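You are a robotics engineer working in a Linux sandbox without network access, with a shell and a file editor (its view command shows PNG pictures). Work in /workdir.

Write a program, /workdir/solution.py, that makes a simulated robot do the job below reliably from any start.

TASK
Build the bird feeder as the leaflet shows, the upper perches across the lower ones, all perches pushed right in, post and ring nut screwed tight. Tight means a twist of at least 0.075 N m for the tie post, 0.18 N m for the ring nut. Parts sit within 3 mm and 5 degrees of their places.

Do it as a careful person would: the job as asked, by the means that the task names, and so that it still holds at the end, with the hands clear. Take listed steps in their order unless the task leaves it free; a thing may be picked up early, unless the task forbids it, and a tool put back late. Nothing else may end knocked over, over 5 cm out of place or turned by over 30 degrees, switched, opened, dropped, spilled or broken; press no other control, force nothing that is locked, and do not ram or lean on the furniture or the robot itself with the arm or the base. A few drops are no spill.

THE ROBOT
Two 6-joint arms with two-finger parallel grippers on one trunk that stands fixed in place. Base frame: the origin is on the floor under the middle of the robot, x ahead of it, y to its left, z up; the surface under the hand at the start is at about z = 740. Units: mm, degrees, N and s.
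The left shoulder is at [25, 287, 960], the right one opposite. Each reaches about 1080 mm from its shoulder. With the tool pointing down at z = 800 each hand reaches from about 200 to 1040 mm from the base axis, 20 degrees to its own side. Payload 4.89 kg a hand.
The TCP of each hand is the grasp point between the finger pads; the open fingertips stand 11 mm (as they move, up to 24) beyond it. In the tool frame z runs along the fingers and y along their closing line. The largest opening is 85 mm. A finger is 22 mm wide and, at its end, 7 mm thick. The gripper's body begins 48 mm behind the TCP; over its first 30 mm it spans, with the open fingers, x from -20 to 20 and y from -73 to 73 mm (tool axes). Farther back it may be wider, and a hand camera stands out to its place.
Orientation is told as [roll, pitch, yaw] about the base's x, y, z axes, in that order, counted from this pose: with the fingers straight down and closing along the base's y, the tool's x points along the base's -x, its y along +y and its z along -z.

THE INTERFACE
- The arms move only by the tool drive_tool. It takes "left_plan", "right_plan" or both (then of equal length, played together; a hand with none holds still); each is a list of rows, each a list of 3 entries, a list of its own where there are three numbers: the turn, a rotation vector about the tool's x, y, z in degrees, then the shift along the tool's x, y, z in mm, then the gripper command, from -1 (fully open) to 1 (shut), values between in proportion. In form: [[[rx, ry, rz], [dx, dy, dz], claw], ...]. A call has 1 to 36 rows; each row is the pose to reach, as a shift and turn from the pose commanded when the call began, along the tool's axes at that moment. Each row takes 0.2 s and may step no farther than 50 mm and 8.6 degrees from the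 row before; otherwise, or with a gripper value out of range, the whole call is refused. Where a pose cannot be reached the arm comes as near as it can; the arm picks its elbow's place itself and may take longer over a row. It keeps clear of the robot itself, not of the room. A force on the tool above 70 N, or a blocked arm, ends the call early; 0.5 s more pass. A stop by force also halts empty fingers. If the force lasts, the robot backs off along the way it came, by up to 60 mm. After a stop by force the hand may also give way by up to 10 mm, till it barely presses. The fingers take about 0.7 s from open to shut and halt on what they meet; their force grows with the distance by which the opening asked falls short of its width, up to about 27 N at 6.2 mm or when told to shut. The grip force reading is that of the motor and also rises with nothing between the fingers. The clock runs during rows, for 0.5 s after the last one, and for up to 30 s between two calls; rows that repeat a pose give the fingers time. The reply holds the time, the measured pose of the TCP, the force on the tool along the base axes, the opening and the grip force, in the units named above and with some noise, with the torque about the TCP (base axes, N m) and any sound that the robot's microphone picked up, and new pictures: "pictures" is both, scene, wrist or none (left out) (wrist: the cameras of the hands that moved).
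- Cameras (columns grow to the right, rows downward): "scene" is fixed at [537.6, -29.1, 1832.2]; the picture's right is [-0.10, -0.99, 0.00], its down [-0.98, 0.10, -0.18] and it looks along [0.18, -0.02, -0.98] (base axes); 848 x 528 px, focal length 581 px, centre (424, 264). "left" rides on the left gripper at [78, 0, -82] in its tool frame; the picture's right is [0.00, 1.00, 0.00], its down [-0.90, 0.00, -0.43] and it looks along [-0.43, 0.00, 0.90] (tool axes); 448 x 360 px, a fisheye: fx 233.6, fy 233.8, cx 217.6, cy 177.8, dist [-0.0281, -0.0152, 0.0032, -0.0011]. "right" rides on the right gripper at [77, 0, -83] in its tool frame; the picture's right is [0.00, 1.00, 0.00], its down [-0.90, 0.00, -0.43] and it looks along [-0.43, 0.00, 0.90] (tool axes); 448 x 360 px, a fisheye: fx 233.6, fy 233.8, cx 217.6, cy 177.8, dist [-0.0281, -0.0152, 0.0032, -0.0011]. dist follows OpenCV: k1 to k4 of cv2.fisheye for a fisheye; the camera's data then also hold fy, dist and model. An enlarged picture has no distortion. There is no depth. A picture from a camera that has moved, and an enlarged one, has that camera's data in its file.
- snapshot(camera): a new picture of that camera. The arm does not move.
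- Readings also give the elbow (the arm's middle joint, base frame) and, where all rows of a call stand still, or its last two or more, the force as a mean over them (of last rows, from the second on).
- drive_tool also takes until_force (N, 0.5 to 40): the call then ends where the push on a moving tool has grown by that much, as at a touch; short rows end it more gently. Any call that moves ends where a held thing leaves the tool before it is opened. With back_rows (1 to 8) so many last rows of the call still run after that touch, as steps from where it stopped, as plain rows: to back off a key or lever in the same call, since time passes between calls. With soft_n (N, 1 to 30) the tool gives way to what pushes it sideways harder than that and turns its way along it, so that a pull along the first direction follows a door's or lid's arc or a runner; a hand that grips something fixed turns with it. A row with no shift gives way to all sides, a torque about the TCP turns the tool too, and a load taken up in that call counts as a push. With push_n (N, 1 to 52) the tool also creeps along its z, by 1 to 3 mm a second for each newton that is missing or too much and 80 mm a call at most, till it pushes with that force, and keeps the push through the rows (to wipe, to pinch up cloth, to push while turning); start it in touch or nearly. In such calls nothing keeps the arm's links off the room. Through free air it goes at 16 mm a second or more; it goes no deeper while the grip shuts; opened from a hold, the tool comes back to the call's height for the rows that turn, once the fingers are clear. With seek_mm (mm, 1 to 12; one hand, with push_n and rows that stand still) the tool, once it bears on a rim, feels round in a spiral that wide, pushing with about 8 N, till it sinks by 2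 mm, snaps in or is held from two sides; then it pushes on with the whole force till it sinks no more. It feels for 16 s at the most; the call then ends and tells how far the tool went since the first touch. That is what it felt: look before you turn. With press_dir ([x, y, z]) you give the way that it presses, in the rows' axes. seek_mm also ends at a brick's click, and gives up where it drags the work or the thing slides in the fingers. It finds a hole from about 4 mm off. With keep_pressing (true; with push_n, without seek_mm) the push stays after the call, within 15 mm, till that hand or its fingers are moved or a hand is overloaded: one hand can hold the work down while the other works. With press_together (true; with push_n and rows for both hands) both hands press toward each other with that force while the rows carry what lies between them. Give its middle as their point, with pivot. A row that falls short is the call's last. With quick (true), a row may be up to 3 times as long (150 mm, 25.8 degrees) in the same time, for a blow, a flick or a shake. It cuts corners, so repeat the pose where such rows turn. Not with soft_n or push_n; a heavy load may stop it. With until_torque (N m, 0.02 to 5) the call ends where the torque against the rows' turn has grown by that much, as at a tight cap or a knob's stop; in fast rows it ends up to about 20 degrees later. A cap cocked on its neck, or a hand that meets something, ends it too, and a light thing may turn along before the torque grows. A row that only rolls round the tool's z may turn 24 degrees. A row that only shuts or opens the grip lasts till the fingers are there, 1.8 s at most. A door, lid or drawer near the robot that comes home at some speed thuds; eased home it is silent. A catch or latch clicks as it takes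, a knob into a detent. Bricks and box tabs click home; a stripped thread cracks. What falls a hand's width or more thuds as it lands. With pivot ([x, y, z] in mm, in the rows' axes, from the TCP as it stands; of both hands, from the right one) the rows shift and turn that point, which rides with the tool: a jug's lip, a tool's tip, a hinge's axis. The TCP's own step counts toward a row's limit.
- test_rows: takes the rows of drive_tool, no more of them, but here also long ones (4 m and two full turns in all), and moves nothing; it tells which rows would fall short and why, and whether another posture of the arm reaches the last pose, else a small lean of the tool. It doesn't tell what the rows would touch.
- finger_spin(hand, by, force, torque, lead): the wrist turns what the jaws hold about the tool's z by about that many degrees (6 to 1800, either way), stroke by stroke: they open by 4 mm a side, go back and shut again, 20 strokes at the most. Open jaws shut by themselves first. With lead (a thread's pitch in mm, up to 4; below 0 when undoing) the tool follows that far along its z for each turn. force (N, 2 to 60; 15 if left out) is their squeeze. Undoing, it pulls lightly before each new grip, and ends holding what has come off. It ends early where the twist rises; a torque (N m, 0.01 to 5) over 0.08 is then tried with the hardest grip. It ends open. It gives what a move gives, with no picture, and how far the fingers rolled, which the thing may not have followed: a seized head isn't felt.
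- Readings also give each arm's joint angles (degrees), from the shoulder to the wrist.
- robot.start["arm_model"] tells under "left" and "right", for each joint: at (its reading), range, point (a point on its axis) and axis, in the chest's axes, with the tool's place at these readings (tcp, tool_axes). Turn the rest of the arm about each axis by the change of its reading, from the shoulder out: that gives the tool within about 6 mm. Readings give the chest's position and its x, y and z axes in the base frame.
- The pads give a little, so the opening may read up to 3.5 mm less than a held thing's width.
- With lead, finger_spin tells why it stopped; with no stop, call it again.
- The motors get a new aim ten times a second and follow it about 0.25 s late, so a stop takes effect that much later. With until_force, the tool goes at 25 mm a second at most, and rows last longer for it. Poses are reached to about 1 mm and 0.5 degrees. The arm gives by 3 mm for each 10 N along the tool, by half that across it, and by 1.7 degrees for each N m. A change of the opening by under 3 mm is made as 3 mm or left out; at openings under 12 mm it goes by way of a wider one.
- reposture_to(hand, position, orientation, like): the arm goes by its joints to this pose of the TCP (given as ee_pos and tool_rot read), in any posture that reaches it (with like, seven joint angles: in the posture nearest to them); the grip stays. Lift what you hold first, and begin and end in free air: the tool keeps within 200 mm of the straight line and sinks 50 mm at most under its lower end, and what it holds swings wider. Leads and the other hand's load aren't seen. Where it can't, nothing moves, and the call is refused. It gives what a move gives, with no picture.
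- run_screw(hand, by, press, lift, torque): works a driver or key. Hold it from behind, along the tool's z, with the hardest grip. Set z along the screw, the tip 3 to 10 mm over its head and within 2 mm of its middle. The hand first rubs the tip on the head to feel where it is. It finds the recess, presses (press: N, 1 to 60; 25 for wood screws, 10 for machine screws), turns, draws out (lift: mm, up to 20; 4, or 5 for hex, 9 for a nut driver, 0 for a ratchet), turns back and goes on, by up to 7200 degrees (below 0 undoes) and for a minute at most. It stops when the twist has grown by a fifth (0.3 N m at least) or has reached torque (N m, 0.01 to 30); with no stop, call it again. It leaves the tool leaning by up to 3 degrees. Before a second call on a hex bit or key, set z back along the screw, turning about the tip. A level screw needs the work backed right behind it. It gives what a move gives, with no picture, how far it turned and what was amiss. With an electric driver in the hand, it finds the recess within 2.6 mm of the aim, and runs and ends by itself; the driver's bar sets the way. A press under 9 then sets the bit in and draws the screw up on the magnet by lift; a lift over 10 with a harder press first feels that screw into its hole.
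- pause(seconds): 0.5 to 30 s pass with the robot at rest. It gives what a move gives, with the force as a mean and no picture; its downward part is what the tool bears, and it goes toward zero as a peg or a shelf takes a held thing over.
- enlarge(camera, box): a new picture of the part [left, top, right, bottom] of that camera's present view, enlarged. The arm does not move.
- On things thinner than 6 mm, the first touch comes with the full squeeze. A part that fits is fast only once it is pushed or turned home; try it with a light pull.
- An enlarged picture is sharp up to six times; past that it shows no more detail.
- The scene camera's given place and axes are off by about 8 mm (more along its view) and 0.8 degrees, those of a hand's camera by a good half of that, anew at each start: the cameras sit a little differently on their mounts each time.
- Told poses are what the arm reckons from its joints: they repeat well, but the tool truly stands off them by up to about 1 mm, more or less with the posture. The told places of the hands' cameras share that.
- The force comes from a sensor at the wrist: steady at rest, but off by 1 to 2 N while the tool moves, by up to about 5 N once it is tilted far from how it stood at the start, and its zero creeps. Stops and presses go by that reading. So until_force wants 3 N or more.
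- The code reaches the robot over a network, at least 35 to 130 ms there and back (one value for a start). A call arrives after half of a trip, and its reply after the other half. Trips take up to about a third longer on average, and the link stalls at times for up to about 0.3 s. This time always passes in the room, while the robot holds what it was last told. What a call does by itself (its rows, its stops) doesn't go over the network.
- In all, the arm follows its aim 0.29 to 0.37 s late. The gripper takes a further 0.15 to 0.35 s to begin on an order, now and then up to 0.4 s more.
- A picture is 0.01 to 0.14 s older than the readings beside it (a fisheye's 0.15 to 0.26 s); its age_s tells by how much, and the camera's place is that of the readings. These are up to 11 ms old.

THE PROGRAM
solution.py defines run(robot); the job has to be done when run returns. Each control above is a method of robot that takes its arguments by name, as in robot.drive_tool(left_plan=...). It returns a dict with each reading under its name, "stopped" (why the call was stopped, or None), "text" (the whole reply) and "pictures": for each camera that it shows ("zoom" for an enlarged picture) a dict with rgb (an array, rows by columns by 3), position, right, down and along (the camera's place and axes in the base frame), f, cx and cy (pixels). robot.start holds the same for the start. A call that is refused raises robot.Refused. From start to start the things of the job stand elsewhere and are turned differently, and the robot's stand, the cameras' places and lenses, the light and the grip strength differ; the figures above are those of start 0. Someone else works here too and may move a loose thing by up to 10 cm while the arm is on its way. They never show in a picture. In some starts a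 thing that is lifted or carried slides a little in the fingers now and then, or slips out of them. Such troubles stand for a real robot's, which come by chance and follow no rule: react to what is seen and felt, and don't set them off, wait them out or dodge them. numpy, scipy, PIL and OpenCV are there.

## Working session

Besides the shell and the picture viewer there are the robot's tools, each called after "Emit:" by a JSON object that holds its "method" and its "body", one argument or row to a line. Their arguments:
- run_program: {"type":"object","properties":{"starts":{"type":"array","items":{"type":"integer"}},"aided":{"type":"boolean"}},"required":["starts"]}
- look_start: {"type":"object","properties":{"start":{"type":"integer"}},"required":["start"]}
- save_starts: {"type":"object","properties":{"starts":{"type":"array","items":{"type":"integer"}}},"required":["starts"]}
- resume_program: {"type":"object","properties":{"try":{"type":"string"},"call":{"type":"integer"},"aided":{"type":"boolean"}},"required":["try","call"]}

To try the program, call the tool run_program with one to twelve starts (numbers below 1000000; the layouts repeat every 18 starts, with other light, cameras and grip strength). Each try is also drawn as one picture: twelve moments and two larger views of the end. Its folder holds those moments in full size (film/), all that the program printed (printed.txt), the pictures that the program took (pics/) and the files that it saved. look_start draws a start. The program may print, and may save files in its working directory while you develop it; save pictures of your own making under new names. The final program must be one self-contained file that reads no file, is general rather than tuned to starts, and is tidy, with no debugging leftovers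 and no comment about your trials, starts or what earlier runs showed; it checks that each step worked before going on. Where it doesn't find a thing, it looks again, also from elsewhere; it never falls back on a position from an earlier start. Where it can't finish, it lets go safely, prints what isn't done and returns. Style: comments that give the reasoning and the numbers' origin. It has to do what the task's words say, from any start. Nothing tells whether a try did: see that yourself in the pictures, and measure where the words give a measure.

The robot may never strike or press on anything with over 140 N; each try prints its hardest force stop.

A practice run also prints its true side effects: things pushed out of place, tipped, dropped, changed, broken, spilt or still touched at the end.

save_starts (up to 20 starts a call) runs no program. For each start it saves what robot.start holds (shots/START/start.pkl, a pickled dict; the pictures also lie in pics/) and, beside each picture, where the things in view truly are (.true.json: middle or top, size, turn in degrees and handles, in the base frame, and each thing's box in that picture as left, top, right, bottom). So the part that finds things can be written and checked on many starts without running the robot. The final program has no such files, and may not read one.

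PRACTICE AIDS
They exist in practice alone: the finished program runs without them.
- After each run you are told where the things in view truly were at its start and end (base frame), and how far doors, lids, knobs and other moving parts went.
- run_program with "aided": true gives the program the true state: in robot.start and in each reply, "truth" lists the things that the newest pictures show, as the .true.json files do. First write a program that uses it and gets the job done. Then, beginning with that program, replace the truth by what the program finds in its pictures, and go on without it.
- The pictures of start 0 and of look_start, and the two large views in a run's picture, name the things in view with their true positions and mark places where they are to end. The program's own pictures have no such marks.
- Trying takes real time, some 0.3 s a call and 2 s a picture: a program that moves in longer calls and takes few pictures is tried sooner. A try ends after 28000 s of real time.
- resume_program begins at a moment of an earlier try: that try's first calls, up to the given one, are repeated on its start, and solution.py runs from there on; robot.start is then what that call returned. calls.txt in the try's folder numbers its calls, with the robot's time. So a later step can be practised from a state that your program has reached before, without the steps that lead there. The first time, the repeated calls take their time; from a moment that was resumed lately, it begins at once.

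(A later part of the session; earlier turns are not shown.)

```bash
cd /workdir && cat src/d_arm.py src/f_bench.py
```

```text
# ---------------------------------------------------------------------- arms
# Link lengths are those of robot.start["arm_model"]; the right arm is the left one's mirror image.
# The program works out the joints itself, so that it knows where the wrist and forearm go.

LEFT, RIGHT = 1, -1
DOWN = np.diag([-1.0, 1, -1])
PAN = np.array([60, 420, 960.0])
STRAIGHT = np.array([[-1.0, 0, 0], [0, 0, -1], [0, -1, 0]])  # the tool's axes with all joints at zero
# The joints' ranges less a margin; that also keeps the elbow and the wrist off their singular postures.
LOWEST, HIGHEST = np.array([[-120, -85, 14, -55, 22, -166], [120, 105, 155, 262, 158, 166]])
BALL = 56  # radius of the balls that enclose the arm's links
WIDEST = 85


def swivel(axis, degrees):
    a, K = np.radians(degrees)[..., None, None], np.cross(np.eye(3), axis)
    return np.eye(3) + np.sin(a) * K + (1 - np.cos(a)) * (K @ K)


def mirror(side, poses):
    flip = np.array([1, side, 1, 1])
    return poses * flip * flip[:, None]


def joints_for(side, tools):
    """Joint angles, elbow up, for any array of tool poses; NaN where the arm does not reach."""
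    tools = mirror(side, tools)
    x, y, z = np.moveaxis(tools[..., :3, 3] - 242 * tools[..., :3, 2] - PAN, -1, 0)
    with np.errstate(invalid="ignore"):
        out = np.sqrt(x * x + y * y - 134 ** 2)
        pan = -np.arctan2(y, x) - np.arctan2(134, out)
        R = swivel(Z, np.degrees(pan)) @ tools[..., :3, :3] @ STRAIGHT
        pitch = np.arctan2(R[..., 0, 1], R[..., 2, 1])
        u, v = out - 100 * np.cos(pitch), z + 100 * np.sin(pitch)
        elbow = np.arccos((u * u + v * v - 425 ** 2 - 392 ** 2) / (2 * 425 * 392))
        lift = np.arctan2(u, v) - np.arctan2(392 * np.sin(elbow), 425 + 392 * np.cos(elbow))
        q = np.degrees(np.stack([pan, lift, elbow, (lift + elbow - pitch + 1.3) % (2 * np.pi) - 1.3,
                                 np.arccos(R[..., 1, 1]), np.arctan2(R[..., 1, 0], -R[..., 1, 2])], -1))
    return np.where(((q > LOWEST) & (q < HIGHEST)).all(-1, keepdims=True), q, np.nan)


def forward(side, q):
    """The tool's pose and the centres of the arm's balls, for any array of joint angles."""
    pan, lift, elbow, pitch, yaw, roll = np.moveaxis(q, -1, 0)
    plane = swivel(Z, -pan)
    upper, fore, link = (plane @ swivel(Y, a) for a in (lift, lift + elbow, lift + elbow - pitch))
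    R = link @ swivel(X, yaw) @ swivel(Y, roll) @ STRAIGHT
    aside = 134 * plane[..., 1]
    legs = [(425 * upper[..., 2], 5), (aside, 2), (392 * fore[..., 2], 6), (-aside, 2), (100 * link[..., 0], 2), (50 * R[..., 2], 1)]
    balls = (PAN - aside)[..., None, :] + np.cumsum(np.stack([leg / n for leg, n in legs for _ in range(n)], -2), -2)
    tools = np.zeros(pan.shape + (4, 4))
    tools[..., :3, :3], tools[..., :3, 3], tools[..., 3, 3] = R, balls[..., -1, :] + 192 * R[..., 2], 1
    return mirror(side, tools), balls * [1, side, 1]


def fingertip(gap):
    """How far the fingertips stand beyond the TCP: 11 mm when open, 24 mm when nearly shut."""
    return 24 - 13 * (max(gap / 2 - 4.6, 0) / 37.9) ** 2.1


def hand_boxes(narrow, wide):
    """(low, high) corners, in tool axes and on the +y side, of the hand as it moves between two openings."""
    inner, outer, near, far = narrow / 2, wide / 2, fingertip(wide), fingertip(narrow)
    return np.array([[(-11, inner, near - 37.5), (11, outer + 7.5, far)],  # pad
                     [(-8, inner + 7, near - 37.5), (8, outer + 15, far - 12)],  # back of the finger
                     [(-19.5, inner + 1.5, near - 60), (19.5, outer + 31, far - 38.5)],  # knuckle
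                     [(-20, -75, -85), (20, 61 + .28 * outer, -48)],  # palm and linkage
                     [(-38, -38, -142), (38, 38, -78)],  # body
                     [(-59, -20, -126), (-37, 20, -78)],  # block at its back
                     [(37, -21, -125), (111, 21, -69)]])  # camera


@lru_cache(None)
def hand_shape(gap):
    return Shape(mirrored([block(*box.T) for box in hand_boxes(gap, gap)[:6]], 1), step=8)


def eased(steps):
    """Shares of a way that is so many full steps long, with shorter steps at both ends."""
    n = int(steps) + 3 if steps > 2 else int(steps) + 1
    weights = np.minimum(np.minimum(np.arange(n), np.arange(n)[::-1]) + 1, 3)
    return np.cumsum(weights) / weights.sum()


class Arm:
    """One arm with its hand and camera.

    load: the thing it holds. taken, hold: that thing's pose in tool axes, as it was gripped and as it was last seen.
    goal: where it is to go, in the dish's axes.
    width: the opening that the jaws shut to. aimed: where the tool would stand if nothing pushed on it.
    """

    def __init__(self, robot, side):
        self.robot, self.side, self.name = robot, side, "left" if side == LEFT else "right"
        self.read(robot.start)
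        self.asked = self.width = self.gap
        self.load = self.taken = self.hold = self.goal = None
        self.lens = {key: value for key, value in robot.start["pictures"][self.name].items() if key != "rgb"}
        self.camera = inv(self.tool) @ Picture.told(robot.start["pictures"][self.name]).camera
        self.mount = np.eye(4)  # from the camera's told place to its true one, in tool axes

    def read(self, reply):
        position, angles, joints, self.force, self.torque = (np.array(reply[f"{self.name}_{key}"]) for key in (
            "ee_pos", "tool_rot", "joint angles", "contact_force", "wrist_torque"))
        self.gap = float(reply[f"{self.name}_finger_gap"])
        self.tool = self.aimed = pose(Rotation.from_euler("xyz", angles, degrees=True).as_matrix() @ DOWN, position)
        self.joints = np.delete(joints, 2)  # the third reading is a joint that this arm does not have
        return reply

    def drive(self, poses, **options):
        """Goes through the poses; returns the last reply."""
        while True:
            # In free air the rows are reckoned from the measured pose, so that errors do not add up.
            rows = [six(inv(self.aimed if self.is_pressing else self.tool) @ T) for T in poses[:36]]
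            # Past half a turn a rotation vector flips, so a new call begins before that.
            rows = list(itertools.takewhile(lambda row: norm(row[3:]) < 170, rows))
            claw = float(np.clip(1 - 2 * self.asked / WIDEST, -1, 1))
            plan = [[row[3:].tolist(), row[:3].tolist(), claw] for row in rows]
            reply = self.read(self.robot.drive_tool(**{self.name + "_plan": plan}, **options))
            reached, poses = poses[len(rows) - 1], poses[len(rows):]
            if not reply["stopped"] and "push_n" not in options:
                self.aimed = reached
            if self.load:
                self.load.pose = self.tool @ self.hold
                if self.is_empty:
                    raise Trouble(f"the {self.load.kind.name} slipped out of the {self.name} hand")
            if reply["stopped"] or not poses or not self.is_at(reached, 6):
                return reply

    @property
    def hand(self):
        """The hand as something that hides things from a camera."""
        return hand_shape(round(self.gap)), self.tool

    @property
    def is_empty(self):
        return self.gap < self.width - 5

    @property
    def is_pressing(self):
        """The arm gives by 1.5 to 3 mm for each 10 N, so that a push shows as a lag behind its aim."""
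        return 1.5 < norm((self.aimed - self.tool)[:3, 3]) < 25 and norm(self.force) > 5

    @property
    def grasp(self):
        """The present hold on the load, in the form that grasps_of gives."""
        return inv(self.hold)[None], np.array([self.width]), np.zeros(1)

    def is_at(self, target, mm):
        off = six(inv(self.tool) @ target)
        return norm(off[:3]) < mm and norm(off[3:]) < 1.4

    def line(self, target, step):
        """Poses along the straight way to a target; rows may be 50 mm and 8.6 degrees long, and these stay under that."""
        way = six(inv(self.tool) @ target)
        return [self.tool @ motion(way * share) for share in eased(max(norm(way[:3]) / step, norm(way[3:]) / 7))]

    def follow(self, poses):
        """Moves through free air. The last pose is repeated so that the arm is at rest when it is read."""
        reply = self.drive(poses + poses[-1:])
        if reply["stopped"] or not self.is_at(poses[-1], 8):
            raise Trouble(f"the {self.name} arm was stopped on its way ({reply['stopped'] or 'fell short'})")

    def move(self, target, step=25):
        self.follow(self.line(target, step))

    def feel(self, target, force, step):
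        """Moves until the push has grown by force; returns the mm that are left of the way."""
        way = unit(target[:3, 3] - self.tool[:3, 3])
        self.drive(self.line(target, step), until_force=force)
        return float((target[:3, 3] - self.tool[:3, 3]) @ way)

    def grip(self, gap):
        if self.is_pressing:
            # The push is eased off first, or the hand would lunge as it lets go.
            self.drive([self.tool] * 2)
        self.asked, self.aimed = gap, self.tool
        self.drive([self.tool])

    def open_to(self, gap):
        if self.asked == 0 or abs(gap - self.gap) > 2:
            self.grip(gap)

    def seek(self, way, width, force):
        """Pushes along a way and feels round for a hole."""
        self.drive([self.tool] * 2, push_n=force, seek_mm=width, press_dir=(way @ self.tool[:3, :3]).tolist())

    def picture(self, point, radius):
        """An enlarged picture of what is within radius of a point."""
        x, y, z = apply(inv(self.tool @ self.mount @ self.camera), point)
        off_axis = np.arctan2(np.hypot(x, y), z)
        bent = off_axis * (1 + np.dot(self.lens["dist"], off_axis ** np.array([2, 4, 6, 8])))
        middle = np.array([self.lens["cx"], self.lens["cy"]]) + self.lens["f"] * bent * unit(np.array([x, y]))
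        # A box of under 75 px would be enlarged more than six times, which shows no more.
        half = np.clip(self.lens["f"] * np.arctan(radius / norm([x, y, z])), 38, 150)
        middle = np.clip(middle, half, np.array([448, 360]) - half)
        box = np.r_[middle - half, middle + half].astype(int).tolist()
        told = Picture.told(self.robot.enlarge(camera=self.name, box=box)["pictures"]["zoom"])
        return told.seen_from(about(self.tool, self.mount) @ told.camera)

    def overview(self):
        """A picture of all the table that lies before the fingers, from tiles of 22 degrees that overlap a little."""
        self.open_to(WIDEST)
        eye = (self.tool @ self.camera)[:3, 3]
        tiles = [self.picture(eye + rot(-Y * pitch) @ rot(X * aside) @ Z * -500, 100) for pitch in (2, 20, 38) for aside in range(-38, 39, 19)]
        return Picture.stitched(tiles).less(*self.hand)
# ----------------------------------------------------------------- the bench
# What lies where, and how that is found out.

def level(T):
    """A pose with its lean taken out."""
    return pose(rot(Z * np.degrees(np.arctan2(T[1, 0], T[0, 0]))), T[:3, 3])


def on_table(T):
    return shift(Z * (TABLE - T[2, 3])) @ level(T)


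def parking(arm):
    """Before the table, out of the other arm's way."""
    return pose(DOWN, [350, 400 * arm.side, 980])


def farness(tools, target, mm=100):
    """A cost for poses: 1 for so many mm, and 1 for 60 degrees, from a target."""
    cosine = (np.einsum("...ij,ij", tools[..., :3, :3], target[:3, :3]) - 1) / 2
    return norm(tools[..., :3, 3] - target[:3, 3], axis=-1) / mm + np.degrees(np.arccos(np.clip(cosine, -1, 1))) / 60


class Bench:
    def __init__(self, robot):
        self.robot = robot
        self.left, self.right = self.arms = Arm(robot, LEFT), Arm(robot, RIGHT)
        self.things, self.dish, self.table = [], None, None
        self.place = None  # where on the table the feeder is built
        self.calibrated, self.surveys = False, 0
        self.steadying = None  # the arm that holds the feeder
        self.lost = {}  # for a kind, where one of its parts was before it went missing
        self.mistaken = []  # (kind, place) of what was taken for a part, and did not bear that out
        self.shunned = []  # tool poses at which taking hold went wrong
        self.laid = []  # poses in which the present step's part has been laid down

    def other(self, arm):
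        return self.right if arm is self.left else self.left

    def nearer_arm(self, point):
        return self.left if point[1] > 0 else self.right

    def built(self, kind=None):
        """The feeder's parts, lowest first."""
        things = [thing for thing in self.things if thing.home is not None and kind in (None, thing.kind)]
        return sorted(things, key=lambda thing: thing.home[2, 3])

    def loose(self, kind):
        held = [arm.load for arm in self.arms]
        return [thing for thing in self.things if thing.kind is kind and thing.home is None and thing not in held]

    def is_on_feeder(self, thing):
        return np.abs(apply(inv(self.dish.pose), thing.middle)[:2]).max() < 64

    def cradles(self, things=None):
        """The stretches of rack under the perches."""
        return [Thing(CRADLE, level(perch.pose)) for perch in self.loose(PERCH)
                if abs(perch.lowest - RACK_TOP) < 4.5 and perch in (things or self.things)]

    def holders(self, thing):
        """The holder that a thing stands in, as a list."""
        return [holder for holder in self.loose(HOLDER) if thing.kind is POST and near_alike(POST, holder.pose, thing.pose, 15, 15)]

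    def sign_of(self, thing):
        """What a loose thing is measured by."""
        return Thing(FOOT, thing.pose) if self.holders(thing) else thing

    def relocate(self, thing, at):
        for moved in self.holders(thing) + [thing]:
            moved.pose = at

    def lose(self, thing):
        self.lost[thing.kind] = thing.middle
        self.things = [other for other in self.things if other not in [thing] + self.holders(thing)]

    def reject(self, thing):
        self.mistaken.append((thing.kind, thing.middle))
        self.lose(thing)

    def misled(self, kind, point):
        return sum(other is kind and norm((place - point)[:2]) < 15 for other, place in self.mistaken)

    def set_feeder(self, dish_pose):
        for thing in self.built():
            thing.pose = dish_pose @ thing.home

    def room(self, arm, without=(), more=()):
        """The obstacles for an arm. Unless it holds the feeder, the other arm is parked before this one moves."""
        other = self.other(arm)
        clouds = [thing.cloud for thing in self.things + self.cradles() if thing is not arm.load and thing not in without]
        clouds.append(arm_cloud(other.side, other.tool if other is self.steadying else parking(other), other.gap))
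        return Room(clouds + list(more), self.table)

    def travel(self, arm, target):
        other = self.other(arm)
        if other is not self.steadying and not other.is_at(parking(other), 15):
            clouds = [arm_cloud(arm.side, arm.tool, arm.gap)]
            other.follow(route(other, parking(other), self.room(other, more=clouds)))
< truncated lines 305-311 >
... from each hand, held high over its half of the table; from another place each time.

        It begins 75 mm behind the camera, so it shows the table's front edge while that is less than this far ahead of it.
        The scene camera is not used: it may look so flatly that the parts hide each other.
        """
        pictures, R = [], rot(-Y * 8) @ DOWN  # leaning out, so that the fingers do not hide the far parts
        for arm in self.arms:
            eye = np.array([self.table.front + ahead if self.table else 590, arm.side * (240 - 90 * (self.surveys // 2 % 2)), 1220])
            tool = pose(R, eye - R @ arm.camera[:3, 3])
            if self.table:
                self.travel(arm, tool)
            else:
                arm.move(tool, 40)  # from where the hands start this is upward, above all that stands on the table
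            pictures.append(arm.overview())
        self.surveys += 1
        return pictures

    def take_stock(self, pictures, kinds):
        self.table = Table(pictures)
        self.things = [self.dish, Thing(LEAFLET, self.table.leaflet)]
        self.seek(pictures, kinds)

    def first_look(self):
        """Finds the dish and the tall things, learns how the hands' cameras really sit, and then finds the rest."""
        pictures = self.overviews()
        fits = find(pictures, DISH, 1, [], Table(pictures).holds)
        if not fits:
            raise Trouble("the dish is not to be seen")
        self.dish = Thing(DISH, on_table(fits[0].pose))
        self.dish.home = np.eye(4)
        self.take_stock(pictures, [POST])
        left, right = (self.calibrate(arm) for arm in self.arms)
        apart = six(inv(left) @ right)
        if norm(apart) > 4:
            raise Trouble("the two hands' cameras disagree about the dish")
        self.dish.pose = on_table(left @ motion(apart / 2))
        self.take_stock(self.overviews(), KINDS)
        self.calibrated = True
        if any(len(self.loose(kind)) < kind.count for kind in KINDS):
            self.survey()

    def seek(self, pictures, kinds, patience=2):
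        """Looks for those parts of the given kinds that are not accounted for; not where patience others proved false."""
        def within(kind, point, margin):
            return self.table.holds(point, margin) and self.misled(kind, point) < patience

        for kind in kinds:
            for sought in (FOOT, POST) if kind is POST else (kind,):
                wanted = kind.count - sum(thing.kind is kind for thing in self.things)
                # A small part may have fallen into the dish, and differs from it in colour.
                known = [(thing.kind.shape, thing.pose) for thing in self.things + self.cradles()
                         if thing is not self.dish or kind.colour in ("green", "any")]
                for fit in find(pictures, sought, wanted, known, partial(within, kind), kind in self.lost) if wanted else ():
                    self.things += [Thing(kind, fit.pose)] + [Thing(HOLDER, fit.pose)] * (sought is FOOT)

    def survey(self):
        """Looks over the table again: keeps what is where it was, and seeks the rest."""
        pictures = self.overviews(130 - 70 * (self.surveys % 2))
        members = [(thing.kind.shape, thing.home) for thing in self.built() if not thing.kind.shape.clear]
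        feeder, at = Kind("feeder", 1, "green", Shape(members=members), turns(Z, 1), [Z], []), self.dish.pose
        fits = [locate(picture, feeder.shape, at, shift(at[:3, 3]), [5, 5, 2, .2, .2, 3], tries=10, keep=2) for picture in pictures]
        if not any(fit.holds for fit in fits):
            fits += find(pictures, feeder, 1, [], self.table.holds)
        fit = max(fits, key=lambda fit: fit.score)
        if fit.score < .2:
            raise Trouble("the feeder is not to be seen")
        self.set_feeder(on_table(fit.pose))
        for thing in [thing for kind in KINDS for thing in self.loose(kind) if not self.is_on_feeder(thing)]:
            seen = self.sign_of(thing)
            for picture in sorted(pictures, key=lambda picture: norm(picture.eye - seen.middle)):
                near = picture.around(seen.middle, seen.kind.shape.radius + 25)
                fit = self.refit(near, seen, [3, 3, 3, 2, 2, 2])
                if fit.score > LIKELY + .06 and self.misled(thing.kind, thing.middle) < 2:
                    # What was measured from nearby is known better than from here, unless it has been moved since.
                    if not (thing.measured and near_alike(thing.kind, thing.pose, fit.pose, 4, 8)):
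                        self.relocate(thing, fit.pose)
                        thing.measured = False
                elif fit.count > .5 * len(near.lines(seen.kind.shape, seen.pose)[0]):
                    self.lose(thing)
                else:
                    continue  # something else hides it from this side
                break
        self.seek(pictures, KINDS)

    def views_of(self, arm, point, distance):
        """The free and reachable tool poses that have a point in the middle of the hand camera's picture."""
        room, views = self.room(arm), []
        for yaw, tilt, roll in itertools.product(range(-100, 101, 25), (-15, 0, 20, 45), (-20, 0, 20)):
            R = rot(Z * yaw) @ rot(X * roll) @ rot(-Y * tilt) @ DOWN
            tool = pose(R, point - R @ apply(arm.camera, Z * distance))
            q = joints_for(arm.side, tool)
            if not np.isnan(q[0]) and min(room.hand_slack(tool, hand_boxes(0, WIDEST), 40), room.arm_slack(forward(arm.side, q)[1], 40)) > 39:
                views.append(tool)
        return np.array(views).reshape(-1, 4, 4)

    def scout(self, kind):
        """Seeks a part with the hands' cameras, from where one went missing outward."""
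        table, last = self.table, self.lost.setdefault(kind, self.dish.middle)
        spots = block(table.front + np.array([80, 220, 360]), np.arange(table.end + 70, table.wall, 140), (TRAY,))
        for spot in sorted(spots, key=lambda spot: norm((spot - last)[:2])):
            arm = self.nearer_arm(spot)
            views = self.views_of(arm, spot, 290)
            if len(views):
                self.travel(arm, views[(farness(views, arm.tool) - 8 * (views @ arm.camera)[:, 2, 2] ** 2).argmin()])
                self.seek([arm.picture(spot, 125).less(*arm.hand)], [kind], 3)
                if self.loose(kind):
                    return
        self.mistaken.clear()  # what was given up may have been the part after all
        raise Trouble(f"a {kind.name} is not to be found")

    # -- looking closely

    def calibrate(self, arm):
        """Views the dish from five sides. The mount is right if all views agree; returns the dish's pose."""
        views = self.views_of(arm, self.dish.middle, 270)
        if len(views) < 5:
            raise Trouble(f"the {arm.name} arm cannot view the dish")
        views = views[views[:, 2, 2] < -.8] if (views[:, 2, 2] < -.8).sum() > 12 else views
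        chosen = [views[farness(views, pose(DOWN, self.dish.middle)).argmin()]]
        while len(chosen) < 5:
            chosen.append(views[np.min([farness(views, tool) for tool in chosen], axis=0).argmax()])
        seen, dish = [], self.dish.pose
        for tool in sorted(chosen, key=lambda tool: joints_for(arm.side, tool)[5]):
            self.travel(arm, tool)
            doubt = 8 if seen else 14
            picture = arm.picture(dish[:3, 3], 100 + 2 * doubt)
            fit = locate(picture, DISH.shape, dish, shift(dish[:3, 3]), [doubt, doubt, 9, .7, .7, 1.5], [arm.hand], 60, 10)
            if fit.score < LIKELY:
                raise Trouble("the dish is not where it was")
            dish = fit.pose
            seen.append((arm.tool, dish))
        flat = on_table(dish)

        def errors(x):
            # Told poses are good to about half a mm and 0.15 degrees, the mounts to 6 mm and 0.6 degrees.
            apart = [six(inv(flat @ motion(x[6:])) @ about(tool, motion(x[:6])) @ T) / [.5, .5, .5, .15, .15, .15] for tool, T in seen]
            return np.r_[np.ravel(apart), x[:6] / [6, 6, 6, .6, .6, .6], x[8:11] / [.5, .1, .1]]

        solved = least_squares(errors, np.zeros(12))
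        if np.abs(solved.fun).max() > 6:
            raise Trouble(f"the {arm.name} camera's views of the dish disagree")
        arm.mount = motion(solved.x[:6]) @ arm.mount
        return flat @ motion(solved.x[6:])

    def refit(self, picture, thing, sigma, frame=None, hands=(), expected=None):
        """The Fit of a thing near its known (or another) pose, leaving out what other things and the hands hide."""
        shape, sight = thing.kind.shape, unit(thing.middle - picture.eye)
        expected = thing.pose if expected is None else expected
        blockers = [arm.hand for arm in self.arms if arm in hands or arm is self.steadying]
        for other in self.things:
            aside = norm(np.cross(other.middle - thing.middle, sight))
            if other is not thing and not other.kind.shape.clear and aside < other.kind.shape.radius + shape.radius:
                if thing.kind is not FOOT or other.kind not in (POST, HOLDER):
                    blockers.append((other.kind.shape, other.pose))
        frame = shift(apply(expected, shape.middle)) if frame is None else frame
        roll = 0
        if thing.kind is NUT:
            # Gripping or spinning leaves its ring at any angle. That is allowed for in the fit, but not passed on.
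            roll = six(inv(expected) @ locate(picture, shape, expected, expected, [2, 2, 2, 2, 2, 55], blockers).pose)[5]
        fit = locate(picture, shape, expected @ turn(Z * roll), frame, sigma, blockers, tries=16, keep=3)
        fit.pose = fit.pose @ turn(Z * -roll)
        return fit

    def settle(self, picture, thing, fit, hands):
        """One view tells little of a part's distance. If the part lies flat, the height of its floor tells the rest."""
        shape, middle = thing.kind.shape, apply(fit.pose, thing.kind.shape.middle)
        up = max((fit.pose[:3, :3] @ up for up in thing.kind.ups), key=lambda up: up[2])
        flat = about(shift(middle), turn(unit(np.cross(up, Z)) * angle(up, Z))) @ fit.pose
        lowest, sight, fits = apply(flat, shape.corners)[:, 2].min(), unit(middle - picture.eye), []
        for floor in {FOOT: [TRAY], PERCH: [RACK_TOP, TRAY, TABLE]}.get(thing.kind, [TRAY, TABLE]):
            if angle(up, Z) < max(5, 200 / shape.radius) and abs(floor - lowest) < 7:
                expected = shift(sight * (floor - lowest) / min(sight[2], -.3)) @ flat
                fits.append(self.refit(picture, thing, [2, 2, .3, .3, .3, 2], None, hands, expected))
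        # A perch has few lines, and fits well at any distance.
        least = fit.score * (.7 if thing.kind is PERCH else .87)
        return max([other for other in fits if other.score > least], key=lambda other: other.score, default=fit)

    def look_at_part(self, arm, thing):
        """Measures a loose part and its neighbours from nearby."""
        seen = self.sign_of(thing)
        kind, radius = seen.kind, seen.kind.shape.radius
        picture = arm.picture(seen.middle, radius + 15)
        fit = self.refit(picture, seen, [4, 4, 4, 4, 4, 4], hands=[arm])
        if len(kind.ups) > 2 and (radius < 30 or fit.score < SURE):
            # From above, a small part's ways of lying are easily mixed up.
            known = [(other.kind.shape, other.pose) for other in self.things if other is not thing]
            rival = recognise(picture, kind, kind.ups, thing.middle, known + [arm.hand])
            if rival and rival.merit > fit.score - .05 and not near_alike(kind, rival.pose, fit.pose, 3, 6):
                fit = max(fit, self.refit(picture, thing, [2] * 6, None, [arm], rival.pose), key=lambda fit: fit.score)
        if not fit.holds:
            self.reject(thing)
            raise Trouble(f"a {thing.kind.name} is not where it was")
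        self.relocate(thing, self.settle(picture, seen, fit, [arm]).pose)
        thing.measured = True
        neighbours = [other for k in (ROOF, COLLAR, PORT, NUT, WASHER, TUBE) for other in self.loose(k) if other is not thing
                      and norm(other.middle - thing.middle) < min(radius, 45) + other.kind.shape.radius + 25]
        if neighbours and seen is thing:
            picture = arm.picture(thing.middle, 120)
            for other in neighbours:
                fit = self.refit(picture, other, [3, 3, 3, 2, 2, 2], hands=[arm])
                if fit.score > LIKELY and fit.count > 150 and not (other.measured and near_alike(other.kind, other.pose, fit.pose, 3, 6)):
                    other.pose = fit.pose

    def inspect(self, thing):
        """Goes to measure a loose part, from as steeply above it as there is room for."""
        arm = self.nearer_arm(thing.middle)
        views = self.views_of(arm, self.sign_of(thing).middle, 200)
        thing.measured = True  # if there is no view of it, it is known as well as it will be
        if len(views):
            self.travel(arm, views[(farness(views, arm.tool) - 8 * (views @ arm.camera)[:, 2, 2] ** 2).argmin()])
            self.look_at_part(arm, thing)

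    def look_at_feeder(self, arm, member, doubt, spot=None, radius=None):
        """Measures one of the feeder's parts (or just a spot of it) and moves the rest along; returns the Fit."""
        spot = member.middle if spot is None else spot
        picture = arm.picture(spot, (radius or member.kind.shape.radius) + 2 * doubt)
        fit = self.refit(picture, member, [doubt, doubt, 1.5, .4, .4, .7 * doubt], shift(spot), [arm])
        if fit.holds:
            self.set_feeder(fit.pose @ inv(member.home))
        return fit

    def look_at_dish(self, arm):
        fit = self.look_at_feeder(arm, self.dish, 3)
        # From some poses the hand or the roof hides the dish, and then the picture says nothing against it.
        if fit.count > 120 and not fit.holds:
            raise Trouble("the feeder is not where it was")

    def look_at_load(self, arm):
        """Measures how the held part sits. The pads fix it along their closing line, and against all turns but one."""
        thing, pads = arm.load, arm.tool @ shift(Z * 12)
        # Of the post only the foot matters, and that is far from the pads.
        picture = arm.picture(*((thing.pose[:3, 3], 45) if thing.kind is POST else (thing.middle, thing.kind.shape.radius + 8)))
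        fit = self.refit(picture, thing, [.6, .5, .6, .5, 1, .5], pads, [arm], arm.tool @ arm.taken)
        slid = self.refit(picture, thing, [1, .7, 1, 1, 3, 1] if thing.kind is POST else [5, .7, 5, 2, 8, 2], pads, [arm])
        if slid.holds and slid.score > fit.score + .04:
            fit, arm.taken = slid, inv(arm.tool) @ slid.pose
        # If it cannot be made out, it is taken to sit as it did; the moves that follow go by touch.
        if fit.holds:
            thing.pose, arm.hold = fit.pose, inv(arm.tool) @ fit.pose
```

```bash
cd /workdir && cat src/g_hands.py src/i_run.py
```

```text
# ------------------------------------------------------------------ handling
# The moves that every step is made of.

def from_above(height, width):
    """The one grasp that can spin a round part: along its axis, with the fingertips at that height on it."""
    return np.array([pose(DOWN, Z * (height + fingertip(width)))]), np.array([width]), np.zeros(1)


SPIN_GRASP = {POST: from_above(166, 13), NUT: from_above(3, 24)}


class Hands(Bench):
    def close_on(self, arm, tool, width):
        """From the standoff, goes in and shuts the jaws."""
        arm.open_to(width + OPEN)
        arm.move(tool @ shift(-Z * STANDOFF))
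        if arm.feel(tool, 5, 5) > 2.5:
            self.shunned.append(tool)
            arm.move(tool @ shift(-Z * STANDOFF))
            raise Trouble("a finger met something on its way in")
        arm.grip(0)
        # The pads give, so the opening may read up to 3.5 mm under the width.
        if not width - 4.5 < arm.gap < width + 2:
            self.shunned.append(tool)
            shut = arm.gap
            self.let_go(arm, max(width, shut))
            raise Trouble(f"the jaws shut to {shut:.0f} mm on a part of {width:.0f} mm")
        arm.width = arm.gap

    def let_go(self, arm, width=None):
        arm.load = arm.goal = None
        arm.open_to(min((width or arm.width) + OPEN, WIDEST))
        if self.steadying is arm:
            self.steadying = None
        arm.move(arm.tool @ shift(-Z * STANDOFF), 12)

    def wariness(self, tools):
        """A cost for grasps that are like one that went wrong."""
        return sum((4 * (farness(tools, tool) < .2) for tool in self.shunned), np.zeros(len(tools)))

    def reach_for(self, arm, plan_for, look):
        """Goes to the standoff of a plan, looks, and plans again, until what it sees from there bears the plan out.

        plan_for(extra) plans with a further cost for the tool's poses. Tells whether the hand has taken hold.
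        """
        plan = plan_for(self.wariness)
        for looks in range(5):
            if plan is None:
                break
            standoff = plan[2][0] @ shift(-Z * STANDOFF)
            if looks and farness(arm.tool, standoff) < .4:
                self.close_on(arm, plan[2][0], plan[1])
                return True
            self.travel(arm, standoff)
            arm.open_to(plan[1] + OPEN)
            look()
            here = arm.tool @ shift(Z * STANDOFF)
            plan = plan_for(lambda tools: self.wariness(tools) + np.minimum(farness(tools, here), 1) * (2 + 2 * looks))
        return False

    # -- loose parts

    def lying_site(self, arm, thing, extra):
        # What is threaded on the post has to rise over its tip.
        posts = [post for post in self.built(POST) if norm((post.middle - thing.middle)[:2]) < 15]
        rise = max([45] + [apply(post.pose, POST.shape.corners)[:, 2].max() + 15 - thing.lowest for post in posts])
        lift = [shift(Z * up) for up in np.linspace(0, rise, int(rise / 30) + 2)]
        floor = np.clip(thing.lowest, TABLE, TRAY)
        return Site([thing.pose @ S for S in thing.kind.alike], lift, self.room(arm, [thing]), floor, extra)

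    def free_site(self, arm, kind, side, onward=None):
        """Free, flat places near one side of the feeder to lay a part down, best the way up that it is built in.

        onward(poses): what it will cost to go on from each.
        """
        table, grid, radius, lift = self.table, self.table.grid, kind.shape.radius, [shift(Z * up) for up in (0, 45)]
        holders = self.loose(HOLDER)
        if kind is POST and holders and arm.load and arm.load.pose[2, 2] > .9:
            return Site([level(holders[0].pose) @ S for S in kind.alike], lift, self.room(arm, holders))
        flat = np.maximum(depth_in(table.bare), depth_in(~table.bare))
        points = np.vstack([thing.cloud[::4] for thing in self.things + self.cradles() if thing is not arm.load])
        apart = cKDTree(points[:, :2]).query(grid[..., :2], distance_upper_bound=radius + 90)[0]
        cost = norm(grid[..., :2] - self.dish.pose[:2, 3] - [20, 220 * side], axis=2) / 150 + np.maximum(radius + 90 - apart, 0) / 15
        # Farther out than 750 mm, an arm cannot lean its hand every way.
        cost += np.maximum(radius + 20 - flat, 0) / 4 + np.maximum(norm(grid[..., :2] - PAN[:2] * [1, side], axis=2) - 750, 0) / 30
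        inside = (grid[..., 0] > table.front + radius + 30) & (grid[..., 0] < table.front + 400) & (grid[..., 1] < table.wall - 150)
        cost[~inside | (grid[..., 1] < table.end + 100) | (flat < .7 * radius) | (apart < radius + 12)] = np.inf
        # Without its holder the post would not stand.
        ups, poses, drops, bias = kind.ups[1:] if kind is POST else kind.ups, [], [], []
        for _ in range(4):
            cell = np.unravel_index(cost.argmin(), cost.shape)
            for up in ups:
                lying = resting_poses(kind, up, TRAY)[0]
                for yaw, S in itertools.product(range(0, 360, 30), kind.alike[::6] if len(kind.alike) == ROUND else kind.alike):
                    poses.append(shift(grid[cell]) @ turn(Z * yaw) @ lying @ S)
                    drops.append(shift(Z * (TABLE - TRAY) * table.bare[cell]))
                    bias.append(cost[cell] + angle(up, Z) / 12)
            # The last resort for a load is to set it down as it hangs under the hand, and leave it to topple.
            for yaw in range(0, 360, 30) if arm.load else ():
                hanging = turn(Z * yaw) @ pose(DOWN) @ arm.hold
                poses.append(shift(grid[cell] + Z * (TRAY - apply(hanging, kind.shape.corners)[:, 2].min(initial=-26))) @ hanging)
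                drops.append(shift(Z * (TABLE - TRAY) * table.bare[cell]))
                bias.append(cost[cell] + 40)
            cost[norm(grid - grid[cell], axis=2) < 90] = np.inf
        poses = np.array(poses)
        bias = np.array(bias) + (np.minimum(onward(poses), 25) if onward else 0)
        # If it is laid down once more, the way it lay before did not serve.
        bias += sum(5 * (farness(poses, pose(T[:3, :3] @ S[:3, :3]), np.inf) < .8) for T in self.laid for S in kind.alike[:4])
        return Site(np.array(drops) @ poses, lift, self.room(arm), TABLE, None, bias)

    def take(self, kind, arms, site_for):
        """Takes the part of a kind, and by the arm, that suits site_for(arm) best; tells whether it did."""
        things = self.loose(kind)
        # One that lies on the feeder is in the way of any other.
        things = [thing for thing in things if self.is_on_feeder(thing)] or things
        best = (np.inf,)
        for arm in arms:
            site = site_for(arm)
            for thing in things:
                plan = choose(arm.side, grasps_of(kind), [self.lying_site(arm, thing, self.wariness), site], best[0] - .3)
                best = (plan[0], arm, thing, site) if plan else best
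        if np.isinf(best[0]):
            return False
        _, arm, thing, site = best
        before, misgrips = thing.pose, len(self.shunned)
        try:
            if not self.reach_for(arm, lambda extra: choose(arm.side, grasps_of(kind), [self.lying_site(arm, thing, extra), site]),
                                  lambda: self.look_at_part(arm, thing)):
                # Seen from nearby it lies otherwise, so the choice is open again.
                return not np.allclose(before, thing.pose, atol=1.5) and self.take(kind, arms, site_for)
        finally:
            self.mistaken += [(kind, thing.middle)] * (len(self.shunned) - misgrips)
        lift = self.lying_site(arm, thing, None).way[-1]
        self.things += self.cradles([thing])
        arm.load, thing.measured = thing, False
        arm.hold = arm.taken = inv(arm.tool) @ thing.pose
        arm.move(lift @ arm.tool, 8)
        return True

    def lay(self, arm, site=None):
        """Puts the load down at a free place."""
        plan = choose(arm.side, arm.grasp, [site or self.free_site(arm, arm.load.kind, arm.side)])
        if plan is None:
            raise Trouble(f"there is no place to put the {arm.load.kind.name} down")
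        self.travel(arm, shift(Z * 45) @ plan[2][0])
        # It may be a tray's height lower than it looked.
        arm.feel(shift(Z * (TABLE - TRAY - 4)) @ plan[2][0], 4, 2.5)
        self.laid.append(arm.load.pose)
        self.let_go(arm)

    def fetch(self, kind, arms, site_for):
        """Gets a part into one of the given hands, held so that it suits site_for(arm); returns the arm and the plan.

        Both are None if a part first had to be sought, measured, or laid down in a better way.
        """
        def relay_site(arm):
            return self.free_site(arm, kind, arms[0].side, lambda poses: np.min(
                [handiness(hand.side, grasps_of(kind), site_for(hand), poses) for hand in arms], axis=0))

        steadying = self.steadying
        if not any(arm.load for arm in self.arms) and not self.take(kind, arms, site_for):
            self.free_feeder()
            if not self.loose(kind):
                self.scout(kind)
            # Seen from afar, a part may seem to lie worse than it does.
            rough = [thing for thing in self.loose(kind) if not thing.measured]
            for thing in rough:
                self.inspect(thing)
            if rough:
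                return None, None
            if not self.take(kind, self.arms, relay_site):
                for thing in self.loose(kind):
                    self.reject(thing)
                raise Trouble(f"no {kind.name} can be taken")
        arm = self.left if self.left.load else self.right
        plan = self.steadying is steadying and arm in arms and arm.load.kind is kind and choose(arm.side, arm.grasp, [site_for(arm)])
        if plan:
            return arm, plan
        self.free_feeder()
        self.lay(arm, relay_site(arm) if arm.load.kind is kind else None)
        return None, None

    # -- the feeder as a whole

    def free_feeder(self):
        if self.steadying:
            self.let_go(self.steadying)

    def hold_feeder(self, arm, member, grasps, way=lambda dish: [np.eye(4)], more=(), cost=lambda tools: 0):
        """Takes hold of one of the feeder's parts, so as to allow the motions way(the dish's pose)."""
        def plan_for(extra):
            moves = way(self.dish.pose)
            room = self.room(arm, self.built() if len(moves) > 1 else [member], more)
            site = Site([member.pose @ S for S in member.kind.alike], moves, room, TABLE, lambda tools: extra(tools) + cost(tools))
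            return choose(arm.side, grasps, [site])

        if arm.load:
            self.lay(arm)
        if not self.reach_for(arm, plan_for, lambda: self.look_at_dish(arm)):
            raise Trouble(f"there is no safe way to take hold of the {member.kind.name}")

    def move_feeder(self, member, grasps, yaw, lift):
        """Carries the feeder, just off the table, to its place (or back there, as pushes shift it) and to a heading."""
        def way(dish):
            swing = (yaw - six(level(dish))[5] + 180) % 360 - 180
            moves = [shift(share * (np.r_[self.place, 0] - dish[:3, 3] * [1, 1, 0])) @ about(shift(dish[:3, 3]), turn(Z * swing * share))
                     for share in np.linspace(0, 1, 7)]
            return [np.eye(4)] + [shift(Z * lift) @ move for move in moves] + moves[-1:]

        arm = self.nearer_arm(self.dish.middle)
        self.hold_feeder(arm, member, grasps, way)
        hold, poses = inv(arm.tool) @ self.dish.pose, [move @ arm.tool for move in way(self.dish.pose)]
        steps = [A @ motion(six(inv(A) @ B) * share) for A, B in zip(poses[1:-2], poses[2:-1]) for share in np.arange(1, 6) / 5]
        try:
            arm.follow(arm.line(poses[1], 4) + steps)
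        finally:
            arm.feel(shift(Z * (poses[0][2, 3] - 1 - arm.tool[2, 3])) @ arm.tool, 4, 2.5)
            self.set_feeder(on_table(arm.tool @ hold))
            self.let_go(arm)
        self.look_at_dish(arm)

    def face(self, direction, side):
        """Turns the feeder by its post until a direction, given in the dish's axes, points at an arm's side."""
        if angle(self.dish.pose[:3, :3] @ direction, Y * side) > 12:
            self.free_feeder()
            yaw = 90 * side - np.degrees(np.arctan2(direction[1], direction[0]))
            self.move_feeder(self.built(POST)[0], SPIN_GRASP[POST], yaw, 7)

    def steady(self, members, more=(), height=None):
        """Has the left hand hold the feeder by one of the given parts, from its own side, and if need be near a height."""
        def cost(tools):
            pads = tools[:, 2, 3] + 10 * tools[:, 2, 2]
            return 3 * np.maximum(.6 + tools[:, 1, 2], 0) + (np.abs(pads - height) / 12 if height else 0)

        if self.steadying is None:
            plans = [choose(LEFT, grasps_of(member.kind), [Site([member.pose @ S for S in member.kind.alike], [np.eye(4)],
                                                                self.room(self.left, [member], more), TABLE, cost)]) for member in members]
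            member = members[int(np.argmin([plan[0] if plan else np.inf for plan in plans]))]
            self.hold_feeder(self.left, member, grasps_of(member.kind), more=more, cost=cost)
            self.steadying = self.left
def run(robot):
    job = Job(robot)
    while job.steps_left() and job.work():
        pass
    try:
        job.finish()
    except (Trouble, robot.Refused) as trouble:
        print(f"clearing the hands: {trouble}")
    left = [name for name, _ in job.steps_left()]
    print("Not done: " + ", ".join(left) if left else "The feeder is built.")
```

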